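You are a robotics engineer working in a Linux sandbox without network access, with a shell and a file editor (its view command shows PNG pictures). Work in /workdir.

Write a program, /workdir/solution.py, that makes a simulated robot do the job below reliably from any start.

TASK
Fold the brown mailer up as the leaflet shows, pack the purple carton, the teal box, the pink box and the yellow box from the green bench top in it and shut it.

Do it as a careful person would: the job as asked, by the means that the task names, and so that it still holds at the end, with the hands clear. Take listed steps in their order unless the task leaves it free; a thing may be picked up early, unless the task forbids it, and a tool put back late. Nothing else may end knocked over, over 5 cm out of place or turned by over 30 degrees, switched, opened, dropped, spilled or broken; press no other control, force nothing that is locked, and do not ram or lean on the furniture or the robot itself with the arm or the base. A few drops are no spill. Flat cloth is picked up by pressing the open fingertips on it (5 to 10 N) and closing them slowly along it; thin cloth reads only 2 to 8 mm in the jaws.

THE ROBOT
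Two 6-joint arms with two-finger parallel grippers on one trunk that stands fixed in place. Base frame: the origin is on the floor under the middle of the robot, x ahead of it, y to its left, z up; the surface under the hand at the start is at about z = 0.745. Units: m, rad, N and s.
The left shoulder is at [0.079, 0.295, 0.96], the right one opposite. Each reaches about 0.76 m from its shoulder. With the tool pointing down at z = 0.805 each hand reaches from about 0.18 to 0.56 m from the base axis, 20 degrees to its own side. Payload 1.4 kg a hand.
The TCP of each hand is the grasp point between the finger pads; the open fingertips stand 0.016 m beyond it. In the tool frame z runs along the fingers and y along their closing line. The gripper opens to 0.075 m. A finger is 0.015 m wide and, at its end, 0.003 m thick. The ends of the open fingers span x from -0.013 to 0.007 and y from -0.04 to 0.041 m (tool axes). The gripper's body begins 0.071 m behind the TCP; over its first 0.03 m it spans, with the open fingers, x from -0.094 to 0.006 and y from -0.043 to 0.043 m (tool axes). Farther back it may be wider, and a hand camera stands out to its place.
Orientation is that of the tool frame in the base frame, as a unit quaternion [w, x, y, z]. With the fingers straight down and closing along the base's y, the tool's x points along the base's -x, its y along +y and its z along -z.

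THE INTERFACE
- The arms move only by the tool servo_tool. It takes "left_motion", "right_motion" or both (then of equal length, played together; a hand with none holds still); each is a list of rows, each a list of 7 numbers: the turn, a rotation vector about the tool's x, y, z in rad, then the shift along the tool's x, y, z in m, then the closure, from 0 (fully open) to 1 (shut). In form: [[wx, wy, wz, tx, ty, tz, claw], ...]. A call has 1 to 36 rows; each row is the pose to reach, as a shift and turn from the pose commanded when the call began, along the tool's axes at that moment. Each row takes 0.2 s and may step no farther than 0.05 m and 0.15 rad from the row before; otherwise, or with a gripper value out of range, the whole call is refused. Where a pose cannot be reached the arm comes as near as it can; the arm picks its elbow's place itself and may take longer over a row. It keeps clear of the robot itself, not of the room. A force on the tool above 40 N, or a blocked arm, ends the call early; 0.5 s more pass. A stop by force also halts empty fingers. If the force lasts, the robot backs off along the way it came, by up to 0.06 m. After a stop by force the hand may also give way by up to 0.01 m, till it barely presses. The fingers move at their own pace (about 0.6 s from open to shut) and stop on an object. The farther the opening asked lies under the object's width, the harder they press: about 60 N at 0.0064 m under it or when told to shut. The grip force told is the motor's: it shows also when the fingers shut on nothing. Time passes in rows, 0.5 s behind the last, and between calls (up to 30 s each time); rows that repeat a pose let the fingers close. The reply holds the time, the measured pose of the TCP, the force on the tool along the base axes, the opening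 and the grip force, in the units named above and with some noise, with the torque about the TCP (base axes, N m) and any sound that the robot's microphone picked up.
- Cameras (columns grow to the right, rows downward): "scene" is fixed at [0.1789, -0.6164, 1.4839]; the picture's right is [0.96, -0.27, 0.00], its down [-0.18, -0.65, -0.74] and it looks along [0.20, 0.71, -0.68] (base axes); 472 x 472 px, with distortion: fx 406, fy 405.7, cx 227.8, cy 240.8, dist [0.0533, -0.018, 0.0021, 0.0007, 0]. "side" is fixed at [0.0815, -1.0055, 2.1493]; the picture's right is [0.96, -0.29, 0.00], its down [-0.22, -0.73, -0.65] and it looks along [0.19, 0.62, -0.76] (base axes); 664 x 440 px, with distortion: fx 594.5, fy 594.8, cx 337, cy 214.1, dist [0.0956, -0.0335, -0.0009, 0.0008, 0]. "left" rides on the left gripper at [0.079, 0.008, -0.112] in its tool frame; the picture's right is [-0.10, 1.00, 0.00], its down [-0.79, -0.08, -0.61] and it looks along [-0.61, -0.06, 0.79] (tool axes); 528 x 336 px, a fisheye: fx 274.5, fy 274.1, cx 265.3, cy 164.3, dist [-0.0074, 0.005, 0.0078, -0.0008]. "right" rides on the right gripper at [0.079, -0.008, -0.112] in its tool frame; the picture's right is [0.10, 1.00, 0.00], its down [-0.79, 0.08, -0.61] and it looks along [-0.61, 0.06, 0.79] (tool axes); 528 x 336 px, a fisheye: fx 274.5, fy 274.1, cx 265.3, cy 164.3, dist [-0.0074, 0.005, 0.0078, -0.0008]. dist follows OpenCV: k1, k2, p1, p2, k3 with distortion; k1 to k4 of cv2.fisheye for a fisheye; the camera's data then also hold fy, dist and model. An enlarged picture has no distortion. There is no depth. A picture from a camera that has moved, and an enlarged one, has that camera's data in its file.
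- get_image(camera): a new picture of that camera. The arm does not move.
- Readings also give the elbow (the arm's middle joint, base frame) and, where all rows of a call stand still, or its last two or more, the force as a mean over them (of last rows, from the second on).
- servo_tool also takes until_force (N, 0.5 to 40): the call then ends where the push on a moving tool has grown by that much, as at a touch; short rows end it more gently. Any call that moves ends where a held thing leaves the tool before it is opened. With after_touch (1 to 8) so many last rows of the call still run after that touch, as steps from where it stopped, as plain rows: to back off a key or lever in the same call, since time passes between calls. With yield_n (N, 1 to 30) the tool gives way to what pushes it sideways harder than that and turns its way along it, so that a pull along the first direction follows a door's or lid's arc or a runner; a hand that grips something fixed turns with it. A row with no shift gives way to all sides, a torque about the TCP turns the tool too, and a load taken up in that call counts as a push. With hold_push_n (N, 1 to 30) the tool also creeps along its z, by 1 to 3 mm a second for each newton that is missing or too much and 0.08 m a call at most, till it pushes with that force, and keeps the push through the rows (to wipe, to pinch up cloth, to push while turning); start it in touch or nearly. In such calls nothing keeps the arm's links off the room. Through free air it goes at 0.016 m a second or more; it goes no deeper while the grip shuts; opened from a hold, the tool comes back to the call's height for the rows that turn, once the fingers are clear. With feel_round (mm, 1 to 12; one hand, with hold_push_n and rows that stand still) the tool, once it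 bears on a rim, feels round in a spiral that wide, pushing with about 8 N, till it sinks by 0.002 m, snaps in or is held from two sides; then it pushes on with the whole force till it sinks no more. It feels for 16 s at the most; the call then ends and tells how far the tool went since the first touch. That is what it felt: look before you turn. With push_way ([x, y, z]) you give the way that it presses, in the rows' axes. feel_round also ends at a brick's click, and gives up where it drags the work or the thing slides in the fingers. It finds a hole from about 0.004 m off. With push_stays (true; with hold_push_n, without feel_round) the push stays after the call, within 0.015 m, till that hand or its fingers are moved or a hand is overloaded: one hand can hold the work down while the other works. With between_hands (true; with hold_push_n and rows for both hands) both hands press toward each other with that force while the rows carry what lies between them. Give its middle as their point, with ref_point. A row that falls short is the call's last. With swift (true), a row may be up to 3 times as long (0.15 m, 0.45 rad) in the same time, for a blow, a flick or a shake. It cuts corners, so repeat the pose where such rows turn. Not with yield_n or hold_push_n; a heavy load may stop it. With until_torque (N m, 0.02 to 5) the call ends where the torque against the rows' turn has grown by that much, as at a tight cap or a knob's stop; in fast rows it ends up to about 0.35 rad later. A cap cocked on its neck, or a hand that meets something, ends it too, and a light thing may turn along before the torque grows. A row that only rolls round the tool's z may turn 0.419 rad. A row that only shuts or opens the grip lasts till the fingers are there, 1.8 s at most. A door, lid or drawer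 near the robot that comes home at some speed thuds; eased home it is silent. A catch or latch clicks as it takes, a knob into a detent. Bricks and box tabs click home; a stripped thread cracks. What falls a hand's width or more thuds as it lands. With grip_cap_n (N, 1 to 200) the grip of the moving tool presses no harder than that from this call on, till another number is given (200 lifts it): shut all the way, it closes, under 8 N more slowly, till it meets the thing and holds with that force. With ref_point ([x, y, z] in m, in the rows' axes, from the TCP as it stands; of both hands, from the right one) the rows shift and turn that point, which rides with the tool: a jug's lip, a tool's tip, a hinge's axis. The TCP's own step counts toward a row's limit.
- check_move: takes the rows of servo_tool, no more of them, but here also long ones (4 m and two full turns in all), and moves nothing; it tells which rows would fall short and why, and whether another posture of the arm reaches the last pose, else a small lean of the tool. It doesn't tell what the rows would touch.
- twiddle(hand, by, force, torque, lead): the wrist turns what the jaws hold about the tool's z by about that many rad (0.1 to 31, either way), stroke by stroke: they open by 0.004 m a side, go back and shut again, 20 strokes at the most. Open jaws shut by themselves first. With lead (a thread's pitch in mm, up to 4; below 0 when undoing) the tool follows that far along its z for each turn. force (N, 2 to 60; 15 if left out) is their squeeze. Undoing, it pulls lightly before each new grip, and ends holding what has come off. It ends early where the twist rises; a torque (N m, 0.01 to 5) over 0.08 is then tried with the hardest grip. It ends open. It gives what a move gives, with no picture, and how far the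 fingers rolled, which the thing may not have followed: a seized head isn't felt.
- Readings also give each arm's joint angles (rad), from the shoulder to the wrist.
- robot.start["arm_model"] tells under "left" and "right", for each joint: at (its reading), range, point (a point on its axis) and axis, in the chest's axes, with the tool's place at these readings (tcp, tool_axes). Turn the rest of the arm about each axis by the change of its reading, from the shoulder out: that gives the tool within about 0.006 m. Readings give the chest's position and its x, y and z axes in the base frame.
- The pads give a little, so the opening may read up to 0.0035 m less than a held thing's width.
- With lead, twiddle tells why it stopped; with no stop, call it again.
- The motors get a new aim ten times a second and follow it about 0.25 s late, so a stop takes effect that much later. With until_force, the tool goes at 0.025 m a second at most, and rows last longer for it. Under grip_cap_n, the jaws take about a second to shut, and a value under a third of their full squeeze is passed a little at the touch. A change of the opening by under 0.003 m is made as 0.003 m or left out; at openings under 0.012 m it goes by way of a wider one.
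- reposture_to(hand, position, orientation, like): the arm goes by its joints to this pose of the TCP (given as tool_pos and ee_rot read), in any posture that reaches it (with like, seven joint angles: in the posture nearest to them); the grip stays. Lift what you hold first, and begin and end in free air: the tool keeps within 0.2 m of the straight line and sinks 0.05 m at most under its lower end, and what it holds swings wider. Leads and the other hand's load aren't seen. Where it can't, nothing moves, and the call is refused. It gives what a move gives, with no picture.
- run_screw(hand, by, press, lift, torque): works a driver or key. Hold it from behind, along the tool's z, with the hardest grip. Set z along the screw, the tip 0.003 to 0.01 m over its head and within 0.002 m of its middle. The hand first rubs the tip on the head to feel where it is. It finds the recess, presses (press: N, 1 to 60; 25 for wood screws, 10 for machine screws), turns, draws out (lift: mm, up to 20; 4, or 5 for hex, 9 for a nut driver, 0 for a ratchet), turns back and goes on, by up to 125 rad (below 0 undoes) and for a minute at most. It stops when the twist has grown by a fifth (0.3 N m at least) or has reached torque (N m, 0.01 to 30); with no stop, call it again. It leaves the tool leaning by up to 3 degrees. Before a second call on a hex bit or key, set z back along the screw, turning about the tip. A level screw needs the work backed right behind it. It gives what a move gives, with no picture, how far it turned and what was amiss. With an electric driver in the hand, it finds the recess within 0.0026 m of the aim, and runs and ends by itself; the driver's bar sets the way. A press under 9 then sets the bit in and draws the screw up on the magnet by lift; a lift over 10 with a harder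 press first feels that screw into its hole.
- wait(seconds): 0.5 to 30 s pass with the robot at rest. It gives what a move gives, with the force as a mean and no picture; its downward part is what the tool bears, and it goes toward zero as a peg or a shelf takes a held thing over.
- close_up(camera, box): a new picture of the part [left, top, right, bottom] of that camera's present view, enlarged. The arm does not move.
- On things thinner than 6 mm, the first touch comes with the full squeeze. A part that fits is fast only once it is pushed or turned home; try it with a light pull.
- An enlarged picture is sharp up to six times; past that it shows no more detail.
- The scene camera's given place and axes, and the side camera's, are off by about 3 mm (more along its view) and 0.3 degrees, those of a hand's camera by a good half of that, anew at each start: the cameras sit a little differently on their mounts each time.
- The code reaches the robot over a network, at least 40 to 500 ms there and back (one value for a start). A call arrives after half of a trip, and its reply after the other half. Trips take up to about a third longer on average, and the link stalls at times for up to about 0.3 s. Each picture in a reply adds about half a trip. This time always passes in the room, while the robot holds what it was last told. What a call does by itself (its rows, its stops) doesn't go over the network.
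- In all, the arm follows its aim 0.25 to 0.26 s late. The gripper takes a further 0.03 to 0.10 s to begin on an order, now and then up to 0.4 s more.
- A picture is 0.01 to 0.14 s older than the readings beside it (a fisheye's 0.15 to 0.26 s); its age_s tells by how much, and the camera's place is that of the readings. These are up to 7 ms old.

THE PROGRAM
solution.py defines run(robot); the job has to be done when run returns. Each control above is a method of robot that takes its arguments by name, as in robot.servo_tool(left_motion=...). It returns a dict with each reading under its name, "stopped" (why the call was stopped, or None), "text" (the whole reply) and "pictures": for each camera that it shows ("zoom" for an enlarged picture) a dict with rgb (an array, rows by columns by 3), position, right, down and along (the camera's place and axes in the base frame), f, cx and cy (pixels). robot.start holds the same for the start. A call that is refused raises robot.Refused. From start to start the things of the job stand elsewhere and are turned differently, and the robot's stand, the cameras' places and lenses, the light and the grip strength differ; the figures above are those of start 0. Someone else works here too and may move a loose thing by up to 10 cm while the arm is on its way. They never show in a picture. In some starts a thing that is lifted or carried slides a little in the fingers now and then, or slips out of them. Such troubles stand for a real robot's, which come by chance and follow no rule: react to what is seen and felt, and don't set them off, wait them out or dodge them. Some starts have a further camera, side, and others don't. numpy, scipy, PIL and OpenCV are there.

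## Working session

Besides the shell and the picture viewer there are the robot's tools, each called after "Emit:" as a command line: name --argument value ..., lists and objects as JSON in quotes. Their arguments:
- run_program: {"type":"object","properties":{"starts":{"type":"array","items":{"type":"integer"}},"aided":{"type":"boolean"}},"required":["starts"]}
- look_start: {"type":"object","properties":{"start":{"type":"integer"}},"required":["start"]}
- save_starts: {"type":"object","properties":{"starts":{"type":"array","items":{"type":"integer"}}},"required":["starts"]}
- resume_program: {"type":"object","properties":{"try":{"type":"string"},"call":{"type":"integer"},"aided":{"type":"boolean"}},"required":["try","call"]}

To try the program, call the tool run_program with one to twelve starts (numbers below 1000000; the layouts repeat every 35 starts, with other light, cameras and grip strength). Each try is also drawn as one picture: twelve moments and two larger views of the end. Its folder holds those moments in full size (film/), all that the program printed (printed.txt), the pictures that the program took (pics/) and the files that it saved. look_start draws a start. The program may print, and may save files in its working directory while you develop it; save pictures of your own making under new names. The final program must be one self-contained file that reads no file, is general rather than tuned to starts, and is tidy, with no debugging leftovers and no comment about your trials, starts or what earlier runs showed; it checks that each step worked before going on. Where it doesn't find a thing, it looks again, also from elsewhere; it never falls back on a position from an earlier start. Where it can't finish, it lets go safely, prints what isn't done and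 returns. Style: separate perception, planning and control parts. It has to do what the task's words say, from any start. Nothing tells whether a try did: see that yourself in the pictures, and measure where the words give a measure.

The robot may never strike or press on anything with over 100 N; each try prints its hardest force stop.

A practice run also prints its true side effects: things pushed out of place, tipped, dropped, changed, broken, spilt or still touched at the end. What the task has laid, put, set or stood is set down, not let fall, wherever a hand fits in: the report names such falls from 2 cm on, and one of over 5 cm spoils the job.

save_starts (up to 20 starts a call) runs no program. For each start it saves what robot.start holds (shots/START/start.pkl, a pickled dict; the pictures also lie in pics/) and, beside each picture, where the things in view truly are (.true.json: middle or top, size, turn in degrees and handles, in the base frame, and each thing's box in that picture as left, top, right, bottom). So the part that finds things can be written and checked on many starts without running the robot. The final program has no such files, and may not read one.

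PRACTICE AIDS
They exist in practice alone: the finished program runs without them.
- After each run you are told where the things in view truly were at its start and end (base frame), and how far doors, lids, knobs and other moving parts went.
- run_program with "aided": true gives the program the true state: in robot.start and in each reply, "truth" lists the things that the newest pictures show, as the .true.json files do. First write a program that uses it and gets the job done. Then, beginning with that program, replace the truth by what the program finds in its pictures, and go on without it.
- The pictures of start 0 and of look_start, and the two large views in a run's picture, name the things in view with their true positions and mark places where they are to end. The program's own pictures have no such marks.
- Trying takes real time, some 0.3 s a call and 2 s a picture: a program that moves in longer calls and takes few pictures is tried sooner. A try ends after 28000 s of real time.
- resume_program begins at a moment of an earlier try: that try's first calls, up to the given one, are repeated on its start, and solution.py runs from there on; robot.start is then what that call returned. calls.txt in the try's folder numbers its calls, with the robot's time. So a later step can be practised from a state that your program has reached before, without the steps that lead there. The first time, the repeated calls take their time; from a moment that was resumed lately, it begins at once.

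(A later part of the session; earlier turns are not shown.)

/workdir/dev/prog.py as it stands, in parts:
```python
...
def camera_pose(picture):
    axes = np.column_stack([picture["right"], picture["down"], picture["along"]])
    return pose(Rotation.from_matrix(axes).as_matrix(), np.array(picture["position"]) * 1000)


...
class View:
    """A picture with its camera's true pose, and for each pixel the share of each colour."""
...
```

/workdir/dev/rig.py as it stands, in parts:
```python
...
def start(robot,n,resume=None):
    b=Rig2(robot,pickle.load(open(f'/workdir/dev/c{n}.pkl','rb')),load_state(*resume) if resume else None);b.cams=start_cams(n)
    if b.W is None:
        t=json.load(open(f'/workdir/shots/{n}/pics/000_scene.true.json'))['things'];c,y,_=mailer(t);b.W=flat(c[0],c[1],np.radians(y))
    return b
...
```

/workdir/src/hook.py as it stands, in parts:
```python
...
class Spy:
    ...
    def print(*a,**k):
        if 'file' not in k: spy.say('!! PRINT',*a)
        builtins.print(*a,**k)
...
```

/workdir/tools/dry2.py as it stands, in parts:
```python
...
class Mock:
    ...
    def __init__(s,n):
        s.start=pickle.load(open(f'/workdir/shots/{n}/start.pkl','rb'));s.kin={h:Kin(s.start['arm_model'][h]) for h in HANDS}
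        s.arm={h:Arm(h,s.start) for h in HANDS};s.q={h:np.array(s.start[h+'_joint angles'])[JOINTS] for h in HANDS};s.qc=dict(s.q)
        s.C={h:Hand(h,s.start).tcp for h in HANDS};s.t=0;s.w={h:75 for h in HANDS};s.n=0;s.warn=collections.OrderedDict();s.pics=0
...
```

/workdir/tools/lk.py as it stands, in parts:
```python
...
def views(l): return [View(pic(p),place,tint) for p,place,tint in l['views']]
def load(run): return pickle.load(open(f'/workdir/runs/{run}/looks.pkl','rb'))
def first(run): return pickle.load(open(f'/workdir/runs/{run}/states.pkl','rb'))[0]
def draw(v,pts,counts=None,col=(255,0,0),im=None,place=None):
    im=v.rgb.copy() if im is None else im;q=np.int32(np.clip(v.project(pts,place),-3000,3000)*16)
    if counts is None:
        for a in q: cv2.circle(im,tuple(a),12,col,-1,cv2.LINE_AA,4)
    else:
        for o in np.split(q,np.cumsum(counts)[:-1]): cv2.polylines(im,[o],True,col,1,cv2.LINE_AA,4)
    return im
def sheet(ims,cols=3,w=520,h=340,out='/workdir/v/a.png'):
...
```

```bash
cd /workdir; sed -n 336,660p src/6_job.py
```

```text
                self.slide_blank()
                self.lift_front_edge()
            else:
                self.push_front_wall()
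            self.look(HANDS, unsure)

        self.look(HANDS)
        self.until(lambda: self.angles["front"] > 62, attempt, "the front wall does not stand", 9, unsure)

    def lift_front_edge(self):
        """Pinches the front wall between its crease and its edge, and tips it up."""
        self.rig.move(right=[resting("right")], speed=220)
        self.move(left=[spanning_front(0, WIDEST, height=height) for height in (90, 20, 14)])
        self.move(left=[spanning_front(0, WIDEST, height=6)], speed=50, hold=1)
        self.move(left=[spanning_front(0, WIDEST, height=5)], from_reading=True, hold=1)
        self.move(left=[spanning_front(0, WIDEST, *forces) for forces in ((0, 0), (2, 0), (4, 2), (11, 7), (11, 7), (16, 2))],
                  speed=20, hold=1)
        self.move(left=[spanning_front(0, FRONT_DEPTH + 3, 16, 2).opened(FRONT_DEPTH - 6)], hold=6, grip=12)
        span = self.hands["left"].width
        self.move(left=[spanning_front(angle, span, 18, -min(4, angle / 6)).opened(span - 6)
                        for angle in np.linspace(7, 33, 4)], spin=41, hold=1)
        self.move(left=[spanning_front(angle, span, 18).opened(span - 6) for angle in (33, 26, 20)], spin=9)
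        self.move(left=[spanning_front(20, span + 1, 16).opened(WIDEST), spanning_front(20, WIDEST, 2),
                        spanning_front(20, WIDEST, height=10), spanning_front(13, WIDEST, height=25),
                        spanning_front(0, WIDEST, height=90)], spin=23, speed=80, grip=200)
        self.angles["front"] = 12

    def push_front_wall(self):
        """The left hand holds the base down while the right pushes the wall well past upright."""
        start = min(self.angles["front"], 60)

        def target_at(angle, extra):
            force = np.interp(angle, (12, 30, 90, 143), (0, 3.5, 5, 6)) + extra
            return front_push(angle, force * np.clip((angle - start) / 20, 0, 1))

        def holder(push):
            return HOLDING_DOWN.pressing(-.6 * push.force * (1, 1, 0) - 20 * Z)

        ready = front_push(start, 0).shifted(y=-21)
        self.move(left=[HOLDING_DOWN.shifted(z=90), HOLDING_DOWN.shifted(z=24)], right=[resting("right").moved(inverse(self.place))])
        self.move(left=[HOLDING_DOWN.shifted(z=7), HOLDING_DOWN, HOLDING_DOWN.pressing(-3 * Z), holder(ready)], speed=40, hold=1)
        self.move(right=[ready.shifted(z=85), ready.shifted(z=22)])
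        self.move(right=[ready], speed=50, hold=1)
        self.rig.settle("right")
        extra = self.push_over("right", target_at, [start, *[a for a in (40, 75, 110, 143) if a > start + 10]], holder)
        self.rig.wait(12)
        path = [front_push(angle, max(0, (6 + extra) * (angle - 88) / 55)) for angle in (135, 125, 115, 105, 95, 85, 70)]
        self.move(right=path, left=[holder(target) for target in path], speed=40, hold=1)
        self.move(right=[fingertip((75, -115, 125), (20, -95, 90)), resting("right").moved(inverse(self.place))])
        self.move(left=[HOLDING_DOWN.pressing(-2 * Z), HOLDING_DOWN.shifted(z=15), HOLDING_DOWN.shifted(z=110)], speed=120)
        self.angles["front"] = 82

    def raise_back_wall(self):
        unsure = {"front": (45, 110), "back": (-3, 100)}

        def attempt():
            self.turn_back_wall()
            self.look(HANDS, unsure)

        self.until(lambda: self.angles["back"] > 52, attempt, "the back wall does not stand", 3, unsure)

    def turn_back_wall(self):
        """The right hand props the blank up, and the left takes the back wall and turns it over."""
        start, front = work_place(self.bench), self.angles["front"]
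        self.rig.move(left=[resting("left")])
        self.grasp("right", front_hold(front), 40, (1, 5), 55)
        self.rig.move(start, right=[front_hold(front).shifted(z=3)], speed=80)
        self.rig.move(propped(start, 24), right=[front_hold(front - 5.5)], speed=100, spin=29, hold=1)
        try:
            self.rig.move(propped(start, 24), left=[back_hold(0, 20, -185, 95).opened(60), back_hold(0).opened(60)], hold=1)
            self.shut("left", (1, 8))
        except Failed:
            self.release("left", 60)
            self.rig.move(start, right=[front_hold(front)], speed=100, spin=29)
            self.place = start
            raise
        self.release("right", 40, 35)
        self.rig.move(left=[back_turn(start, angle) for angle in np.linspace(0, 138, 19)[1:]], speed=80, spin=29, hold=1)
        self.rig.wait(15)
        self.place = on_bench(418, 35, -88)
        self.rig.move(on_bench(420, 40, -88), left=[back_hold(angle).pressing(-(1 + (angle - 85) / 27) * Z)
                                                    for angle in (125, 110, 95, 85)], spin=23, hold=1)
        self.release("left", 30, 60)
        self.angles["back"] = 68

    # ---- The ears and side walls -----------------------------------------------------

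    def fold_ears(self):
        for hand in HANDS:
            ears = [f"{hand} front ear", f"{hand} back ear"]
            unsure = {"front": (45, 110), "back": (40, 100), **dict.fromkeys(ears, (-20, 130))}

            def attempt():
                self.hold_front_wall(OTHER[hand])
                self.look([hand], {"back": (40, 100)})
                for wall, ear in zip(("front", "back"), ears):
                    if self.angles[ear] < 60:
                        self.fold_ear(hand, wall)
                self.rig.move(**{hand: [resting(hand)]})
                self.release(OTHER[hand])
                self.look(HANDS, unsure)

            self.until(lambda: min(self.angles[ear] for ear in ears) >= 60, attempt, f"a {hand} ear stands out", 4, unsure)

    def hold_front_wall(self, hand):
        [[taken], [upright]] = [for_hand(hand, [handle(angle)])[hand] for angle in (self.angles["front"], 90)]
        self.rig.move(**{hand: [resting(hand)]}, speed=220)
        self.grasp(hand, taken, 40, (1, 5), 85)
        self.bring(hand, upright, FOLD_PLACE, 14)
        self.angles["front"] = 90

    def fold_ear(self, hand, wall):
        ear, wall_angle, top = f"{hand} {wall} ear", self.angles[wall], 148
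        start = max(0, self.angles[ear])
        ready, leaving = ear_push(wall, wall_angle, start, 0, 14), ear_push(wall, wall_angle, 55, 0)
        self.move(**for_hand(hand, [ready.shifted(60, 0, 90), ready.shifted(50, 0, 10), ready]))
        self.move(**for_hand(hand, [ear_push(wall, wall_angle, angle) for angle in np.linspace(start, top, 15)]), speed=60, hold=6)
        self.move(**for_hand(hand, [ear_push(wall, wall_angle, angle, max(0, (angle - 80) / (top - 80)))
                                    for angle in np.linspace(top, 55, 7)[1:]]), speed=50)
        self.move(**for_hand(hand, [leaving.shifted(50, 0, 10), leaving.shifted(70, 0, 80)]))
        self.angles[ear] = 82

    def roll_sides(self):
        for hand in ("right", "left"):
            unsure = {f"{hand} outer": (-3, 95), f"{hand} top": (-3, 100), f"{hand} inner": (-3, 110),
                      "front": (45, 100), "back": (40, 100)}

            def attempt():
                self.roll_side(hand, *(self.hold_back_ear() if hand == "right" else self.hold_right_wall()))
                self.release(OTHER[hand])
                self.look(HANDS, unsure)

            self.until(lambda: self.angles[f"{hand} inner"] > 75 and self.angles[f"{hand} outer"] > 80, attempt,
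                       f"the {hand} side wall is not locked", 3, unsure)

    def hold_back_ear(self):
        """The left hand pulls the back wall upright by its ear. Returns the hold and the far edge."""
        self.rig.move(left=[resting("left")], speed=220)
        self.grasp("left", ear_hold(self.angles["back"], self.angles["left back ear"]).mirrored(), 40, (1, 5))
        hold = ear_hold(90, 88).mirrored()
        self.bring("left", hold, FOLD_PLACE, 4)
        self.angles.update({"back": 90, "left back ear": 88})
        self.look(["right"], {"back": (70, 100)})
        return hold, -240

    def hold_right_wall(self):
        self.rig.move(right=[resting("right")], speed=220)
        self.grasp("right", side_hold(45), 34, (6.5, 12), 80)
        hold = Target(inverse(self.place) @ self.hands["right"].tip, 0)
        self.bring("right", hold, FOLD_PLACE, 8)
        self.look(["left"])
        return hold, 99

    def roll_side(self, hand, hold, far_edge):
        """The holding hand tips the side up; the other gets under it and rolls it over the ears."""
        holder = OTHER[hand]
        tipped = turn_about(far_edge * X, Y, np.sign(far_edge) * np.degrees(56 / (242 + abs(far_edge))))
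        self.move(**{holder: [hold, hold.moved(tipped)]},
                  **for_hand(hand, [side_jaws(np.array([275, -10, height]), 60, 0) for height in (90, 14)]))
        self.move(**for_hand(hand, [side_jaws(np.array([215, -10, 14]), 60, 0)]), speed=80, hold=1)
        self.move(**{holder: [hold, hold.pressing(-9 * Z)]}, **for_hand(hand, [side_roll(18, 6)]), speed=50, hold=1)
        self.move(**for_hand(hand, [side_roll(outer, outer * 8 / 15 - 1) for outer in range(30, 91, 15)]), speed=60, hold=1)
        self.move(**for_hand(hand, [side_roll(90, curl, np.interp(curl, (48, 90, 120, 165), (30, 42, 42, 20)))
                                    for curl in (60, 75, 90, 105, 120, 135, 145, 155, 165)]), speed=60, hold=1)
        self.move(**for_hand(hand, [side_hold(38, 14)]), hold=4, grip=200)
        for height, grip in ((38, 15), (28, 15), (18, 13), (8, 10)):
            self.move(**for_hand(hand, [side_hold(height, 14).pressing(-1.6 * grip * Z)]), speed=12, hold=2, grip=grip)
            if "click" in self.rig.heard:
                break
        self.move(**for_hand(hand, [side_hold(height + 4, 14)]), grip=200)
        self.release(hand, 24, 110)
        self.angles.update({f"{hand} outer": 90, f"{hand} top": 85, f"{hand} inner": 95, f"{hand} front ear": 90,
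                            f"{hand} back ear": 90, "front": 88, "back": 88})

    # ---- Packing ---------------------------------------------------------------------

    def pack(self):
        if apart(self.place, FOLD_PLACE)[0] > 20 or apart(self.place, FOLD_PLACE)[1] > 10:
            self.hold_right_wall()
            self.release("right")
        for name in PACKING:
            box = self.boxes[name]
            self.until(lambda: box.packed, lambda: self.pack_box(box), f"the {name} is not in the mailer", 5)
        self.rig.move(left=[resting("left")], speed=220)

    def pack_box(self, box):
        arm, others = self.hands["left"].arm, self.others(box)
        choices = [(arm.margins([box.place @ grasp])[0], index) for index, grasp in enumerate(packing_grasps(box))
                   if can_take(arm, [box.place], grasp, others, .06)[0]]
        if not choices:
            return self.park(box)
        if max(choices)[1]:
            box.place = box.place @ turn_about(np.zeros(3), Z, 180)
        grasp = packing_grasps(box)[0]
        if not self.hover("left", box, grasp):
            return None
        self.look(["right"])
        self.rig.move(right=[resting("right")], speed=220)
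        held = Target(self.pick("left", box, grasp, grasp, box.size[1]))
        goal, start = held.moved(self.place @ packed_pose(box)), self.hands["left"].aim
        above = goal.backed(85)
        beside = above.shifted(*self.place[:3, :3] @ (-165 - PACKING[box.name][0], 0, 0))
        try:
            low = carrying_height(box, beside.tip, others)
            self.rig.move(left=[start.shifted(z=low), beside.shifted(z=start.tip[2, 3] + low + 5 - beside.tip[2, 3]),
                                beside, above], speed=130, hold=1, carrying=True)
            self.rig.move(left=[goal.backed(32)], speed=70, hold=1, carrying=True)
            self.rig.settle("left")
            self.set_down("left", goal, 9)
        except Slipped:
            self.carrier = None
            print(f"The {box.name} has slipped.")
        box.packed = self.shows_inside(box, above)
        if not box.packed:
            self.let_go()
            self.find(box)
        return None

    def shows_inside(self, box, above):
        self.rig.move(left=[above.opened(WIDEST).shifted(z=25)], hold=1)
        point = search_box([self.eyes.whole("left")], box, self.place[:2, 3], 40)
        self.rig.move(left=[above.shifted(*self.place[:3, :3] @ (-200, 0, 25))], speed=200)
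        return point is not None and (np.abs(carried(inverse(self.place), point)[:2]) < (85, 55)).all()

    # ---- The lid ---------------------------------------------------------------------

    def shut_lid(self):
        unsure = {"lid": (-10, 95), "tuck": (-5, 150), "left wing": (-5, 140), "right wing": (-5, 140)}

        def attempt():
            self.look(HANDS, unsure)
            self.hold_right_wall()
            self.fold_wing("left")
            self.release("right")
            self.rig.move(left=[self.hands["left"].aim.pressing(-6 * Z)], hold=1)
            self.angles["left wing"] = 172
            self.look(["right"], {"lid": (-12, 12)})
            self.fold_tuck()
            self.fold_wing("right")
            self.leave_wing("right")
            self.angles["right wing"] = 93
            self.look(["right"], {"lid": (-12, 12), "tuck": (-5, 110), "right wing": (-5, 140)})
            self.close_lid()
            self.look(HANDS, {"lid": (-10, 95)})

        self.until(lambda: self.angles["lid"] > 85, attempt, "the lid is not shut", 1)

    def fold_wing(self, hand):
        """Folds a wing flat against the lid, and ends pinching both."""
        ready = wing_push(0, 0, 14).opened(0)
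        self.rig.move(**{hand: [resting(hand).opened(0)]}, speed=220)
        self.move(**for_hand(hand, [ready.backed(50), ready]))
        self.move(**for_hand(hand, [wing_push(angle) for angle in range(0, 151, 15)]), speed=60, hold=1)
        self.move(**for_hand(hand, [WING_PINCH]), hold=3, grip=200)
        if not 4 < self.hands[hand].width < 8:
            raise Failed(f"the {hand} wing is not folded")

    def leave_wing(self, hand, frame=np.eye(4), lever=40):
        path = [wing_push(angle, max(0, (angle - 97) / 53), lever=lever).moved(frame) for angle in range(165, 70, -15)]
        self.move(**for_hand(hand, path), speed=50)
        self.rig.move(**{hand: [self.hands[hand].aim.backed(70), resting(hand)]})

    def fold_tuck(self):
        pinch = self.aim("left").relaxed()

        def target_at(angle, extra):
            return tuck_push(angle, np.interp(angle, (0, 30, 90, 130), (0, 2.6, 3.8, 4.6)) + extra)

        def holder(push):
            return pinch.pressing(-.5 * push.force * (1, 1, 0) - 6 * Z)

        ready = tuck_push(0, 0, 12)
        self.move(right=[ready.shifted(x=140), ready])
        self.push_over("right", target_at, [0, 45, 90, 125], holder)
        path = [tuck_push(angle, max(0, (angle - 68) / 13)) for angle in range(115, 45, -13)]
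        self.move(right=path, left=[holder(target) for target in path], speed=50)
        self.move(right=[path[-1].shifted(z=15), path[-1].shifted(x=170, z=15)])
        self.angles["tuck"] = 63

    def close_lid(self):
        """The left hand tips the lid; the right squeezes the tuck in, guides it home and presses."""
        pinch, tipped = self.aim("left").relaxed(), 42
        self.move(left=[pinch.moved(lid_turn(angle)).pressing(-6 * Z) for angle in np.linspace(6, tipped, 6)],
                  speed=50, spin=17, hold=1)

        def tuck_jaws(angle, force, gap=0):
            push = force * inward("tuck", {**WALLS_UP, "lid": tipped, "tuck": angle})
            return lid_jaws(on_lid("tuck", tipped, angle, 44, gap), 7, np.interp(angle, (80, 105), (68, 58)), force=push)

        start = min(self.angles["tuck"], 75)
        ready = tuck_jaws(start, 0, 22)
        self.move(right=[ready.shifted(170, 0, 30), ready])
        self.move(right=[tuck_jaws(start, 0, 2), tuck_jaws(80, 1.2), tuck_jaws(92, 2.2), tuck_jaws(105, 3)], speed=50, hold=1)
        self.move(right=[tuck_jaws(105, 0).pressing(-3 * Z).opened(36)], hold=5, grip=14)
        span = max(self.hands["right"].width, 40)
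        self.leave_wing("left", lid_turn(tipped), 26)
        reach = span / 2 / sind(32.5)
        self.move(right=[lid_jaws(on_lid("tuck", lid, 115, reach), lid - 32.5, span, force=-2.5 * Z).opened(36)
                         for lid in (46, 52, 58, 66, 69)], speed=40, spin=17, hold=1)

        def pressing(lid, slope, opening, force, gap=0):
            return lid_jaws(on_lid("lid", lid, 90, reach, gap), slope, min(opening, WIDEST), True, -force * Z)

        self.move(right=[pressing(70, 28, span + 4, 3), pressing(71, 20, span + 10, 3), pressing(72, 8, span + 18, 3),
                         pressing(73, 0, WIDEST, 3)], speed=40, spin=17, hold=1, grip=200)
        self.move(right=[pressing(lid, 0, WIDEST, force) for lid, force in ((80, 3), (90, 5), (90, 14))],
                  speed=40, spin=17, hold=2)
        self.move(right=[pressing(90, 0, WIDEST, 0, gap) for gap in (0, 15, 120)])
        self.angles.update({"lid": 90, "tuck": 90, "left wing": 92, "right wing": 92})


def run(robot):
    job = Job(robot)
    steps = job.steps()
    for index, (_, step) in enumerate(steps):
        try:
            step()
        except (Failed, robot.Refused) as failure:
            print(f"Stopped: {failure}. Not done: {'; '.join(name for name, _ in steps[index:])}.")
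            try:
                job.let_go()
            except (Failed, robot.Refused) as further:
                print(f"The hands could not be taken clear: {further}.")
            return
    print("The mailer is folded, packed and shut.")
```

```bash
cd /workdir; cat tools/lk.py tools/c1.py tools/c2.py; ls runs | tail -8; ls runs/068_start19; grep -n "" runs/068_start19/log.txt | sed -n 38,130p | cut -c1-170
```

```text
import sys,pickle; sys.path.insert(0,'/workdir/dev')
from prog import *
np.set_printoptions(precision=1,suppress=True,linewidth=220)
def pic(p): return {**p,'rgb':cv2.imdecode(p['png'],1)}
def views(l): return [View(pic(p),place,tint) for p,place,tint in l['views']]
def load(run): return pickle.load(open(f'/workdir/runs/{run}/looks.pkl','rb'))
def first(run): return pickle.load(open(f'/workdir/runs/{run}/states.pkl','rb'))[0]
def draw(v,pts,counts=None,col=(255,0,0),im=None,place=None):
    im=v.rgb.copy() if im is None else im;q=np.int32(np.clip(v.project(pts,place),-3000,3000)*16)
    if counts is None:
        for a in q: cv2.circle(im,tuple(a),12,col,-1,cv2.LINE_AA,4)
    else:
        for o in np.split(q,np.cumsum(counts)[:-1]): cv2.polylines(im,[o],True,col,1,cv2.LINE_AA,4)
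    return im
def sheet(ims,cols=3,w=520,h=340,out='/workdir/v/a.png'):
    T=[]
    for im in ims:
        k=min(w/im.shape[1],h/im.shape[0]);r=cv2.resize(im,None,fx=k,fy=k,interpolation=cv2.INTER_AREA)[:h,:w];c=np.zeros((h,w,3),np.uint8);c[:r.shape[0],:r.shape[1]]=r;T.append(c)
    T+=[T[0]*0]*(-len(T)%cols)
    import os
    if os.path.exists(out): os.remove(out)
    cv2.imwrite(out,np.vstack([np.hstack(T[i:i+cols]) for i in range(0,len(T),cols)])[...,::-1])
from lk import *
from arm import Kin
def sightings(run):
    L=[l for l in load(run) if l['kind']=='camera' and l['views'][0][0].get('model')=='fisheye'];S=first(run);out={h:[] for h in HANDS}
    F=pickle.load(open(f'/workdir/runs/{run}/fric.pkl','rb'))
    for i,l in enumerate(L):
        h=HANDS[i%2];hand=Hand(h,S);seat=inverse(hand.tcp@TIP)@camera_pose(S['pictures'][h]);p=l['views'][0][0];tip=camera_pose(p)@inverse(seat)
        c=[f for f in F if f[0]==h and f[5]=='calibrate'];c=[f for k,f in enumerate(c) if k%11];f=c[i//2]
        if l['out'] is not None: out[h].append(dict(q=f[3],lag=f[2],way=f[1],read=tip,seen=l['true']@inverse(l['offset'])@np.eye(4) if 0 else L[0]['blank']@inverse(l['blank'])@l['out']@inverse(seat),blank=l['blank']))
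    return S,out
if __name__=='__main__':
    run=sys.argv[1];S,out=sightings(run)
    for h in HANDS:
        a=Arm(h,S);D=out[h][:10]
        pairs=[(d['q']-.078*d['lag'],d['seen']) for d in D];a.calibrate(pairs);print(h,a.errors/Arm.ERROR_SIZES)
        for d,(q,seen) in zip(out[h],[(d['q']-.078*d['lag'],d['seen']) for d in out[h]][:10]):
            T=a.true_tip(q)@a.mount(a.errors);m=inverse(T)@seen;_,P,Ax=a.chain(q)
            Jm=np.vstack([np.cross(Ax,T[:3,3]-P).T,200*Ax.T]);e=np.r_[(seen-T)[:3,3],200*T[:3,:3]@rotation_vector(m)]
            print((d['q']*57.3).round(),'lag',(d['lag']*1000).round(),'miss',np.r_[m[:3,3],200*rotation_vector(m)],'dq',(np.linalg.solve(Jm,e)*1000).round())
from c1 import *
np.set_printoptions(precision=1,suppress=True,linewidth=220)
def fit(a,D,mode):
    ne={'none':1,'joint':6,'jointlin':6,'one':1,'two':2,'way':6,'onelin':1,'oneway':1}[mode];loads=[a.sag_load(d['q']) for d in D]
    def links(d,x):
        s=np.clip(d['lag']/[.004,.012,.01,.012,.012,.012],-1,1)
        if 'lin' in mode: s=d['lag']/.02
        if 'way' in mode: s=d['way']
        p={'none':0*x,'two':np.repeat(x,3)}.get(mode,x)
        return d['q']-p*s/1000-(.078*d['lag'] if mode=='none' else 0)
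    def res(x):
        R=[]
        for d,l in zip(D,loads):
            m=inverse(d['seen'])@a.true_tip(links(d,x[21:]),x[:21],l)@a.mount(x[:21]);R.append(np.r_[m[:3,3],200*cv2.Rodrigues(m[:3,:3])[0].ravel()])
        return np.array(R)
    sc=np.r_[Arm.ERROR_SIZES,[10]*ne]
    x=least_squares(lambda x:np.r_[res(x).ravel()*2,x/sc],np.zeros(21+ne),x_scale=sc,method='lm').x
    return x,np.sqrt((res(x)**2).sum(1).mean())
if __name__=='__main__':
  for run in sys.argv[1:]:
    S,out=sightings(run)
    for h in HANDS:
        a=Arm(h,S);D=out[h][:10];o=[]
        for mode in ('none','one','onelin','oneway','two','joint'):
            x,r=fit(a,D,mode);o.append(f'{mode} {r:.2f} {x[21:].round(0)}')
        print(run,h,' | '.join(o),'sag',(x[6:9]*10).round(1),'foot',x[9:12].round())
064_start24
065_start24
066_start24
067_start24
068_start0
068_start19
068_start21
068_start24
calls.txt
film
film.png
fric.pkl
log.txt
looks.pkl
pics
printed.txt
solution.py
states.pkl
38:#34 37s CAM (1.0 0.4)
39:#34 37s ARM -1 (1.9 1.6 1.1 0.6 1.0 1.7 0.8 1.0 1.3 1.3)
40:#35 37s CAM (1.4 0.2)
41:#35 37s ARM 1 (0.6 1.8 1.4 0.7 2.1 0.9 0.9 1.5 0.6 1.2)
42:#35 37s ARM -1 (1.9 1.6 1.1 0.6 1.0 1.7 0.8 1.0 1.3 1.3)
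43:#35 37s ARM -1 (1.9 1.6 1.1 0.6 1.0 1.7 0.8 1.0 1.3 1.3)
44:#35 37s ARM 1 (0.6 1.8 1.4 0.7 2.1 0.9 0.9 1.5 0.6 1.2)
45:#35 37s ARM 1 (0.6 1.8 1.4 0.7 2.1 0.9 0.9 1.5 0.6 1.2)
46:#35 37s CAL True (-1.8 6.2 0.1) (0.0 -0.4 0.8 -0.8 0.6 0.4 1.6 0.8 1.2 -0.3 0.1 0.1 1.4 -0.7 0.1 -1.3 -1.0 1.1 1.0 -0.4 0.0) (-0.1 -0.3 0.7 -0.5 -0.8 0.3 1.3 0.8 1.9 0
47:#36 41s survey l(-293 -25 220)e(-1 -1 -2) r(53 -225 220)e(-0 -0 -3) | 
48:#39 44s survey l(-158 128 210)e(-0 -1 -2) r(118 -32 210)e(-2 -2 -4) | 
49:#42 46s survey l(-314 219 210)e(-3 -1 -4) r(274 -122 210)e(3 -4 -4) | 
50:#45 48s survey l(-430 78 205)e(-1 -2 1) r(210 -293 205)e(-0 -1 1) | 
51:#47 48s BENCH (295 790 500)
52:#48 52s calibrate_fixed_cameras l(-271 14 230)e(1 1 4) r(49 -171 230)e(1 0 -5) | 
53:#50 52s LOOK calibrate_fixed_cameras d(-1.5 -2.6 0.2)  mis 0.003 0.0s 
54:#51 56s calibrate_fixed_cameras l(-428 82 205)e(0 -1 -2) r(210 -292 205)e(0 -0 -4) | 
55:#52 56s CAM (7.3 0.6)
56:#53 56s CAM (7.0 0.4)
57:#53 56s BOX purple True (740 -316 -65) d(-1.7 1.9 0.9) 
58:#53 56s BOX teal False   !! OFF
59:#53 56s BOX pink True (557 277 58) d(-0.9 1.6 0.9) 
60:#53 56s BOX yellow False   !! OFF
61:#53 56s == STEP clear the boxes out of the way | 
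62:#54 62s travel l(-340 124 88)e(0 2 -2) | 
63:#55 62s BOX yellow True (375 297 113) d(-1.6 2.8 0.9) 
64:#56 64s transfer l(-321 119 5)e(0 -0 -2) | ye(363 349 8 23 0)
65:#57 70s transfer l(-321 119 5)e(1 0 -3) | 
66:#58 72s transfer l(-339 121 88)e(5 6 4) | 
67:#58 72s !! PRINT Trying again: the yellow box is not in the jaws.
68:#59 73s let_go l(-339 121 88)e(1 0 4) r(210 -292 205)e(2 -1 -2) | 
69:#60 74s let_go l(-351 122 147)e(4 7 6) | 
70:#61 77s let_go l(-333 38 180)e(-0 -1 2) | 
71:#62 79s let_go r(125 -230 180)e(2 2 -3) | 
72:#63 83s travel l(-339 121 88)e(2 1 -2) | 
73:#64 83s BOX yellow True (364 354 114) d(1.2 2.7 0.9) 
74:#65 86s travel l(-393 140 88)e(1 -8 2) | 
75:#66 86s BOX yellow True (364 352 114) d(-0.2 3.2 0.4) 
76:#67 88s transfer l(-374 137 5)e(-43 7 27)r(4 15 3) | 
77:#68 89s transfer l(-374 137 5)e(-44 8 27)r(4 15 3) | 
78:#69 90s transfer l(-374 137 5)e(-44 8 27)r(4 15 3) | 
79:#70 96s transfer l(-374 137 5)e(-44 8 27)r(4 15 3) | 
80:#71 98s transfer l(-392 139 88)e(7 4 5) | 
81:#71 98s !! PRINT Trying again: the yellow box is not in the jaws.
82:#72 99s let_go l(-392 139 88)e(5 -0 6) r(125 -230 180)e(1 3 -4) | 
83:#73 100s let_go l(-404 140 147)e(6 6 5) | 
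84:#74 103s let_go l(-333 38 180)e(-1 0 2) | 
85:#75 104s let_go r(125 -230 180)e(1 2 -5) | 
86:#76 108s travel l(-392 139 88)e(1 -2 -1) | 
87:#77 108s BOX yellow False   !! OFF
88:#78 111s transfer l(-374 140 5)e(-38 4 30)r(3 13 2) | 
89:#79 112s transfer l(-374 140 5)e(-38 5 30)r(3 13 3) | 
90:#80 113s transfer l(-374 140 5)e(-38 5 30)r(3 13 3) | 
91:#81 118s transfer l(-374 140 5)e(-39 5 30)r(3 13 3) | 
92:#82 121s transfer l(-392 142 88)e(9 -1 1) | 
93:#82 121s !! PRINT Trying again: the yellow box is not in the jaws.
94:#83 122s let_go l(-392 142 88)e(8 -3 2) r(125 -230 180)e(0 2 -6) | 
95:#84 123s let_go l(-404 144 147)e(10 5 4)r(2 -3 -0) | 
96:#85 126s let_go l(-333 38 180)e(-1 -0 2) | 
97:#86 127s let_go r(125 -230 180)e(0 2 -6) | 
98:#87 131s travel l(-392 142 88)e(1 -5 -1) | 
99:#88 131s BOX yellow True (363 352 113) d(0.2 4.3 -0.1) 
100:#89 134s transfer l(-375 136 5)e(-41 9 28)r(4 14 2) | 
101:#90 135s transfer l(-375 136 5)e(-40 9 28)r(4 14 2) | 
102:#91 136s transfer l(-375 136 5)e(-40 9 28)r(4 14 2) | 
103:#92 141s transfer l(-375 136 5)e(-41 8 28)r(4 14 2) | 
104:#93 143s transfer l(-392 138 88)e(7 4 5) | 
105:#93 143s !! PRINT Trying again: the yellow box is not in the jaws.
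106:#94 144s let_go l(-392 138 88)e(3 -0 4) r(125 -230 180)e(1 1 -7) | 
107:#95 146s let_go l(-405 140 147)e(4 8 4) | 
108:#96 149s let_go l(-333 38 180)e(-0 -2 1) | 
109:#97 150s let_go r(125 -230 180)e(1 1 -7) | 
110:#98 154s travel l(-392 138 88)e(1 -2 0) | 
111:#99 154s BOX yellow False   !! OFF
112:#100 156s transfer l(-374 140 5)e(-43 8 28)r(4 14 2) | 
113:#101 157s transfer l(-374 140 5)e(-44 8 28)r(4 14 2) | 
114:#102 158s transfer l(-374 140 5)e(-44 8 28)r(4 14 2) | 
115:#103 164s transfer l(-374 140 5)e(-44 8 28)r(4 14 2) | 
116:#104 166s transfer l(-392 142 88)e(8 3 3) | 
117:#104 166s !! PRINT Trying again: the yellow box is not in the jaws.
118:#105 167s let_go l(-392 142 88)e(5 -2 4) r(125 -230 180)e(0 1 -8) | 
119:#106 168s let_go l(-404 144 147)e(5 6 6) | 
120:#107 171s let_go l(-333 38 180)e(0 -0 0) | 
121:#108 172s let_go r(125 -230 180)e(0 1 -8) | 
122:#109 177s travel l(-392 142 88)e(1 -4 0) | 
123:#110 177s BOX yellow True (364 352 114) d(-0.2 2.8 0.9) 
124:#111 179s transfer l(-374 137 5)e(-41 11 29)r(5 14 2) | 
125:#112 180s transfer l(-374 137 5)e(-41 11 28)r(5 14 2) | 
126:#113 181s transfer l(-374 137 5)e(-41 11 28)r(5 14 2) | 
127:#114 187s transfer l(-374 137 5)e(-41 11 28)r(5 14 2) | 
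128:#115 189s transfer l(-392 139 88)e(8 4 3) | 
129:#115 189s !! PRINT Trying again: the yellow box is not in the jaws.
130:#116 190s let_go l(-392 139 88)e(7 0 3) r(125 -230 180)e(1 1 -8) | 
```

```bash
cd /workdir; ls runs/068_start19/film runs/068_start19/pics | head -60 | tr '\n' ' '; cat runs/068_start19/printed.txt | head; python3 - <<'E'
import sys; sys.path.insert(0,'tools')
from lk import *
L=load('068_start19');B=[l for l in L if l['kind']=='box']
ims=[]
for l in B:
    if l['n'] in(55,66,77): ims+=[v.rgb for v in views(l)]
import glob
fs=sorted(glob.glob('runs/068_start19/film/*'))
ims+=[cv2.imread(f)[...,::-1] for f in (fs[4],fs[5],fs[7])]
sheet(ims)
E
```

```text
runs/068_start19/film: 00_0s.png 01_16s.png 02_30s.png 03_49s.png 04_62s.png 05_83s.png 06_96s.png 07_119s.png 08_134s.png 09_157s.png 10_177s.png 11_198s.png  runs/068_start19/pics: 000_left.json 000_left.png 000_right.json 000_right.png 000_scene.json 000_scene.png 000_side.json 000_side.png 002_left.json 002_left.png 003_right.json 003_right.png 004_scene.json 004_scene.png 005_side.json 005_side.png 007_left.json 007_left.png 008_right.json 008_right.png 011_left.json 011_left.png 012_right.json 012_right.png 014_left.json 014_left.png 015_right.json 015_right.png 018_left.json 018_left.png 019_right.json 019_right.png 021_left.json 021_left.png 022_right.json 022_right.png 025_left.json 025_left.png 026_right.json 026_right.png 028_left.json 028_left.png 029_right.json 029_right.png 032_left.json Trying again: the yellow box is not in the jaws.
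Trying again: the yellow box is not in the jaws.
Trying again: the yellow box is not in the jaws.
Trying again: the yellow box is not in the jaws.
Trying again: the yellow box is not in the jaws.
Trying again: the yellow box is not in the jaws.
Stopped in clear the boxes out of the way: the yellow box could not be moved
```

View /workdir/v/a.png

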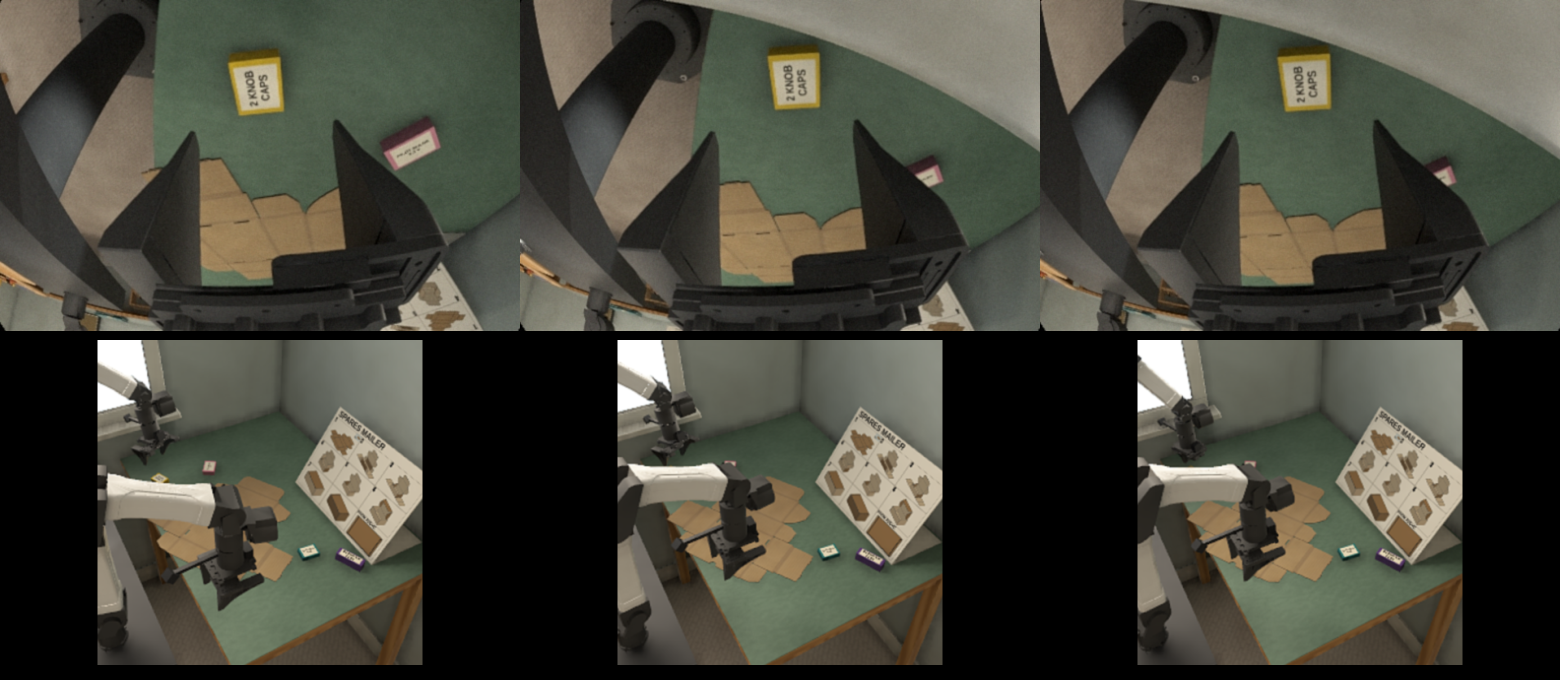

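```bash
cd /workdir; python3 - <<'E'
import sys; sys.path.insert(0,'tools')
from lk import *
L=load('068_start19')
b=[l for l in L if l['kind']=='bench'][0];V=views(b)
ims=[]
for v in (V[0],V[4],V[6]):
    print(v.place[:3,3]);ims.append(v.rgb)
S=first('068_start19')
for c in ('scene','side'):
    p=S['pictures'][c];v=View(p,camera_pose(p),(0,0));im=v.rgb.copy()
    for z,col in((745,(255,0,0)),(850,(0,0,255))):
        for y in(450,500):
            im=draw(v,np.array([(x,y,z) for x in range(200,801,25)],float),im=im,col=col)
    ims.append(cv2.resize(im[:300,:330] if c=='scene' else im[:260,100:460],None,fx=2,fy=2))
l=[l for l in L if l['kind']=='box' and l['n']==66][0];v=views(l)[0];print(v.place[:3,3]);im=v.rgb.copy()
for y,z,col in((450,850,(255,0,0)),(470,850,(0,0,255)),(500,745,(0,255,255))):
    im=draw(v,np.array([(x,y,z) for x in range(200,801,10)],float),im=im,col=col)
ims.append(im)
sheet(ims,3,620,480)
E
```

```text
[ 192.6  204.7 1089.6]
[ 342.2  315.4 1022.5]
[ 210.   376.4 1076.2]
[318.  461.  942.5]
```

View /workdir/v/a.png

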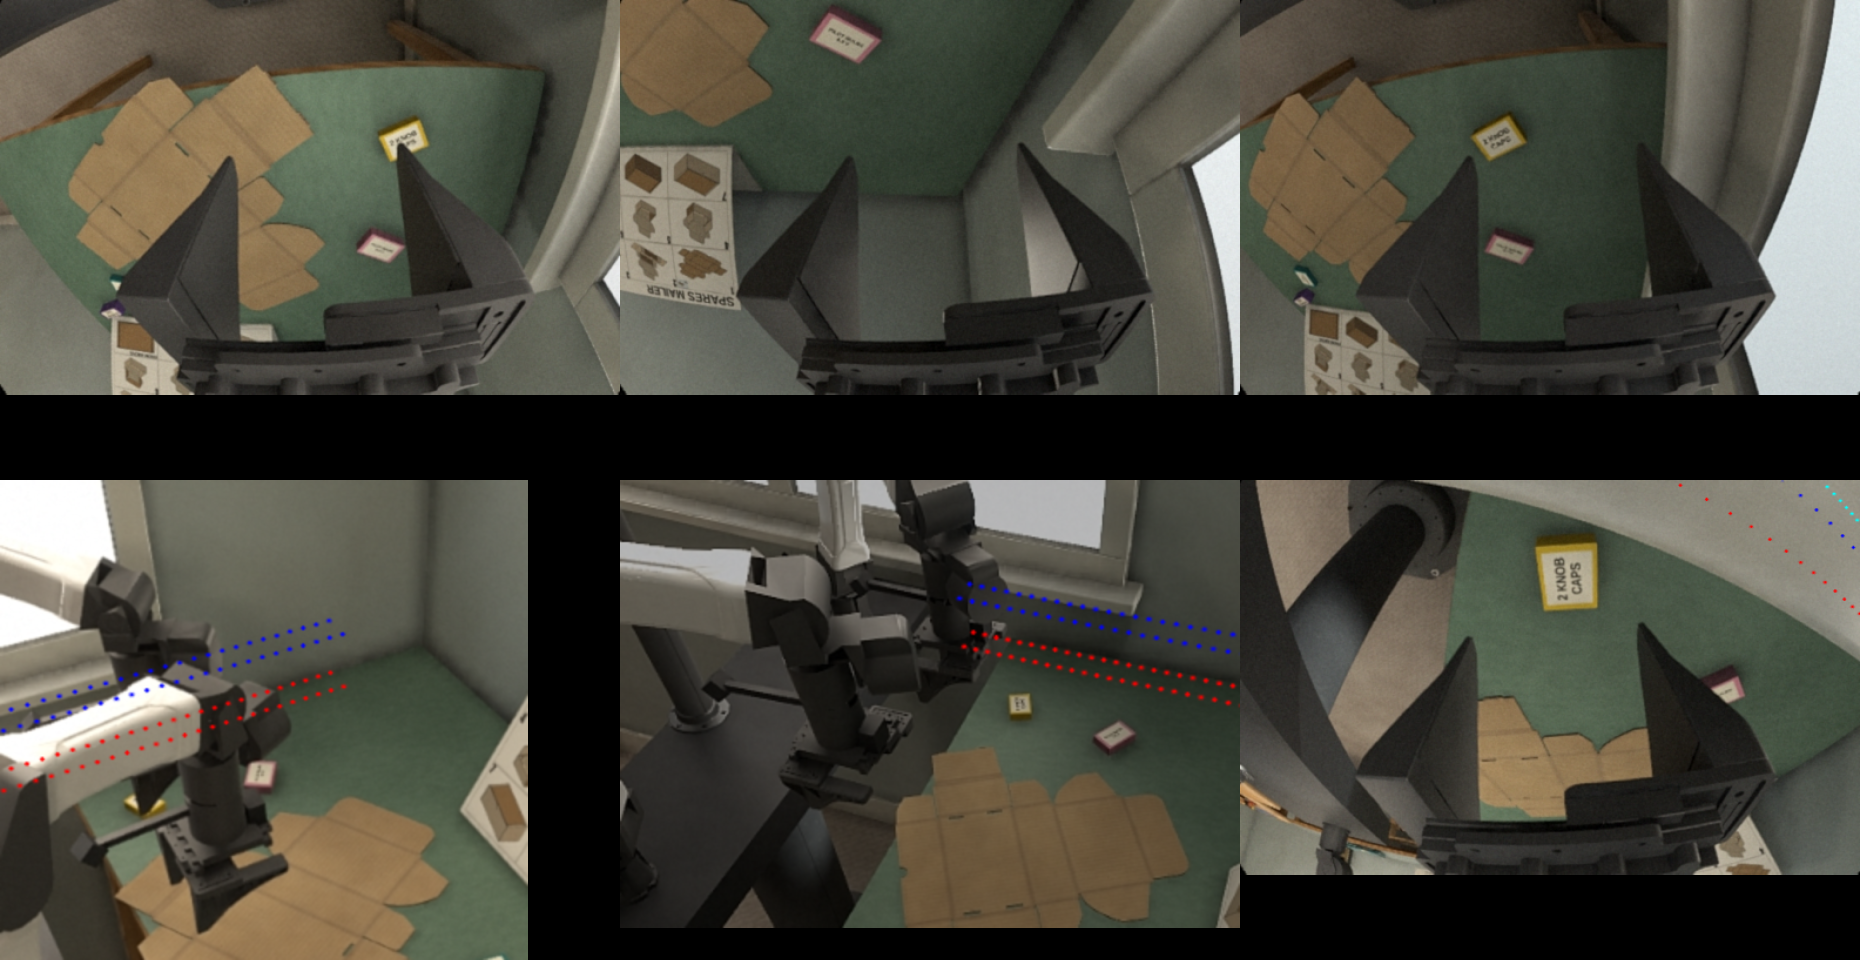

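```bash
cd /workdir; python3 - <<'E'
import sys; sys.path.insert(0,'tools')
from lk import *
ims=[]
for n in range(35):
    S=pickle.load(open(f'shots/{n}/start.pkl','rb'))
    c='side' if 'side' in S['pictures'] else 'scene'
    p=S['pictures'][c];v=View(p,camera_pose(p),(0,0));im=v.rgb.copy()
    im=np.uint8(255*(im/255.)**.7)
    for y,z,col in((500,745,(255,0,0)),(-500,745,(255,0,0))):
        im=draw(v,np.array([(x,y,z) for x in range(200,801,10)],float),im=im,col=col)
    cv2.putText(im,str(n),(5,35),0,1.3,(255,255,0),3)
    ims.append(im)
sheet(ims,6,330,260)
E
```

```text
(no output)
```

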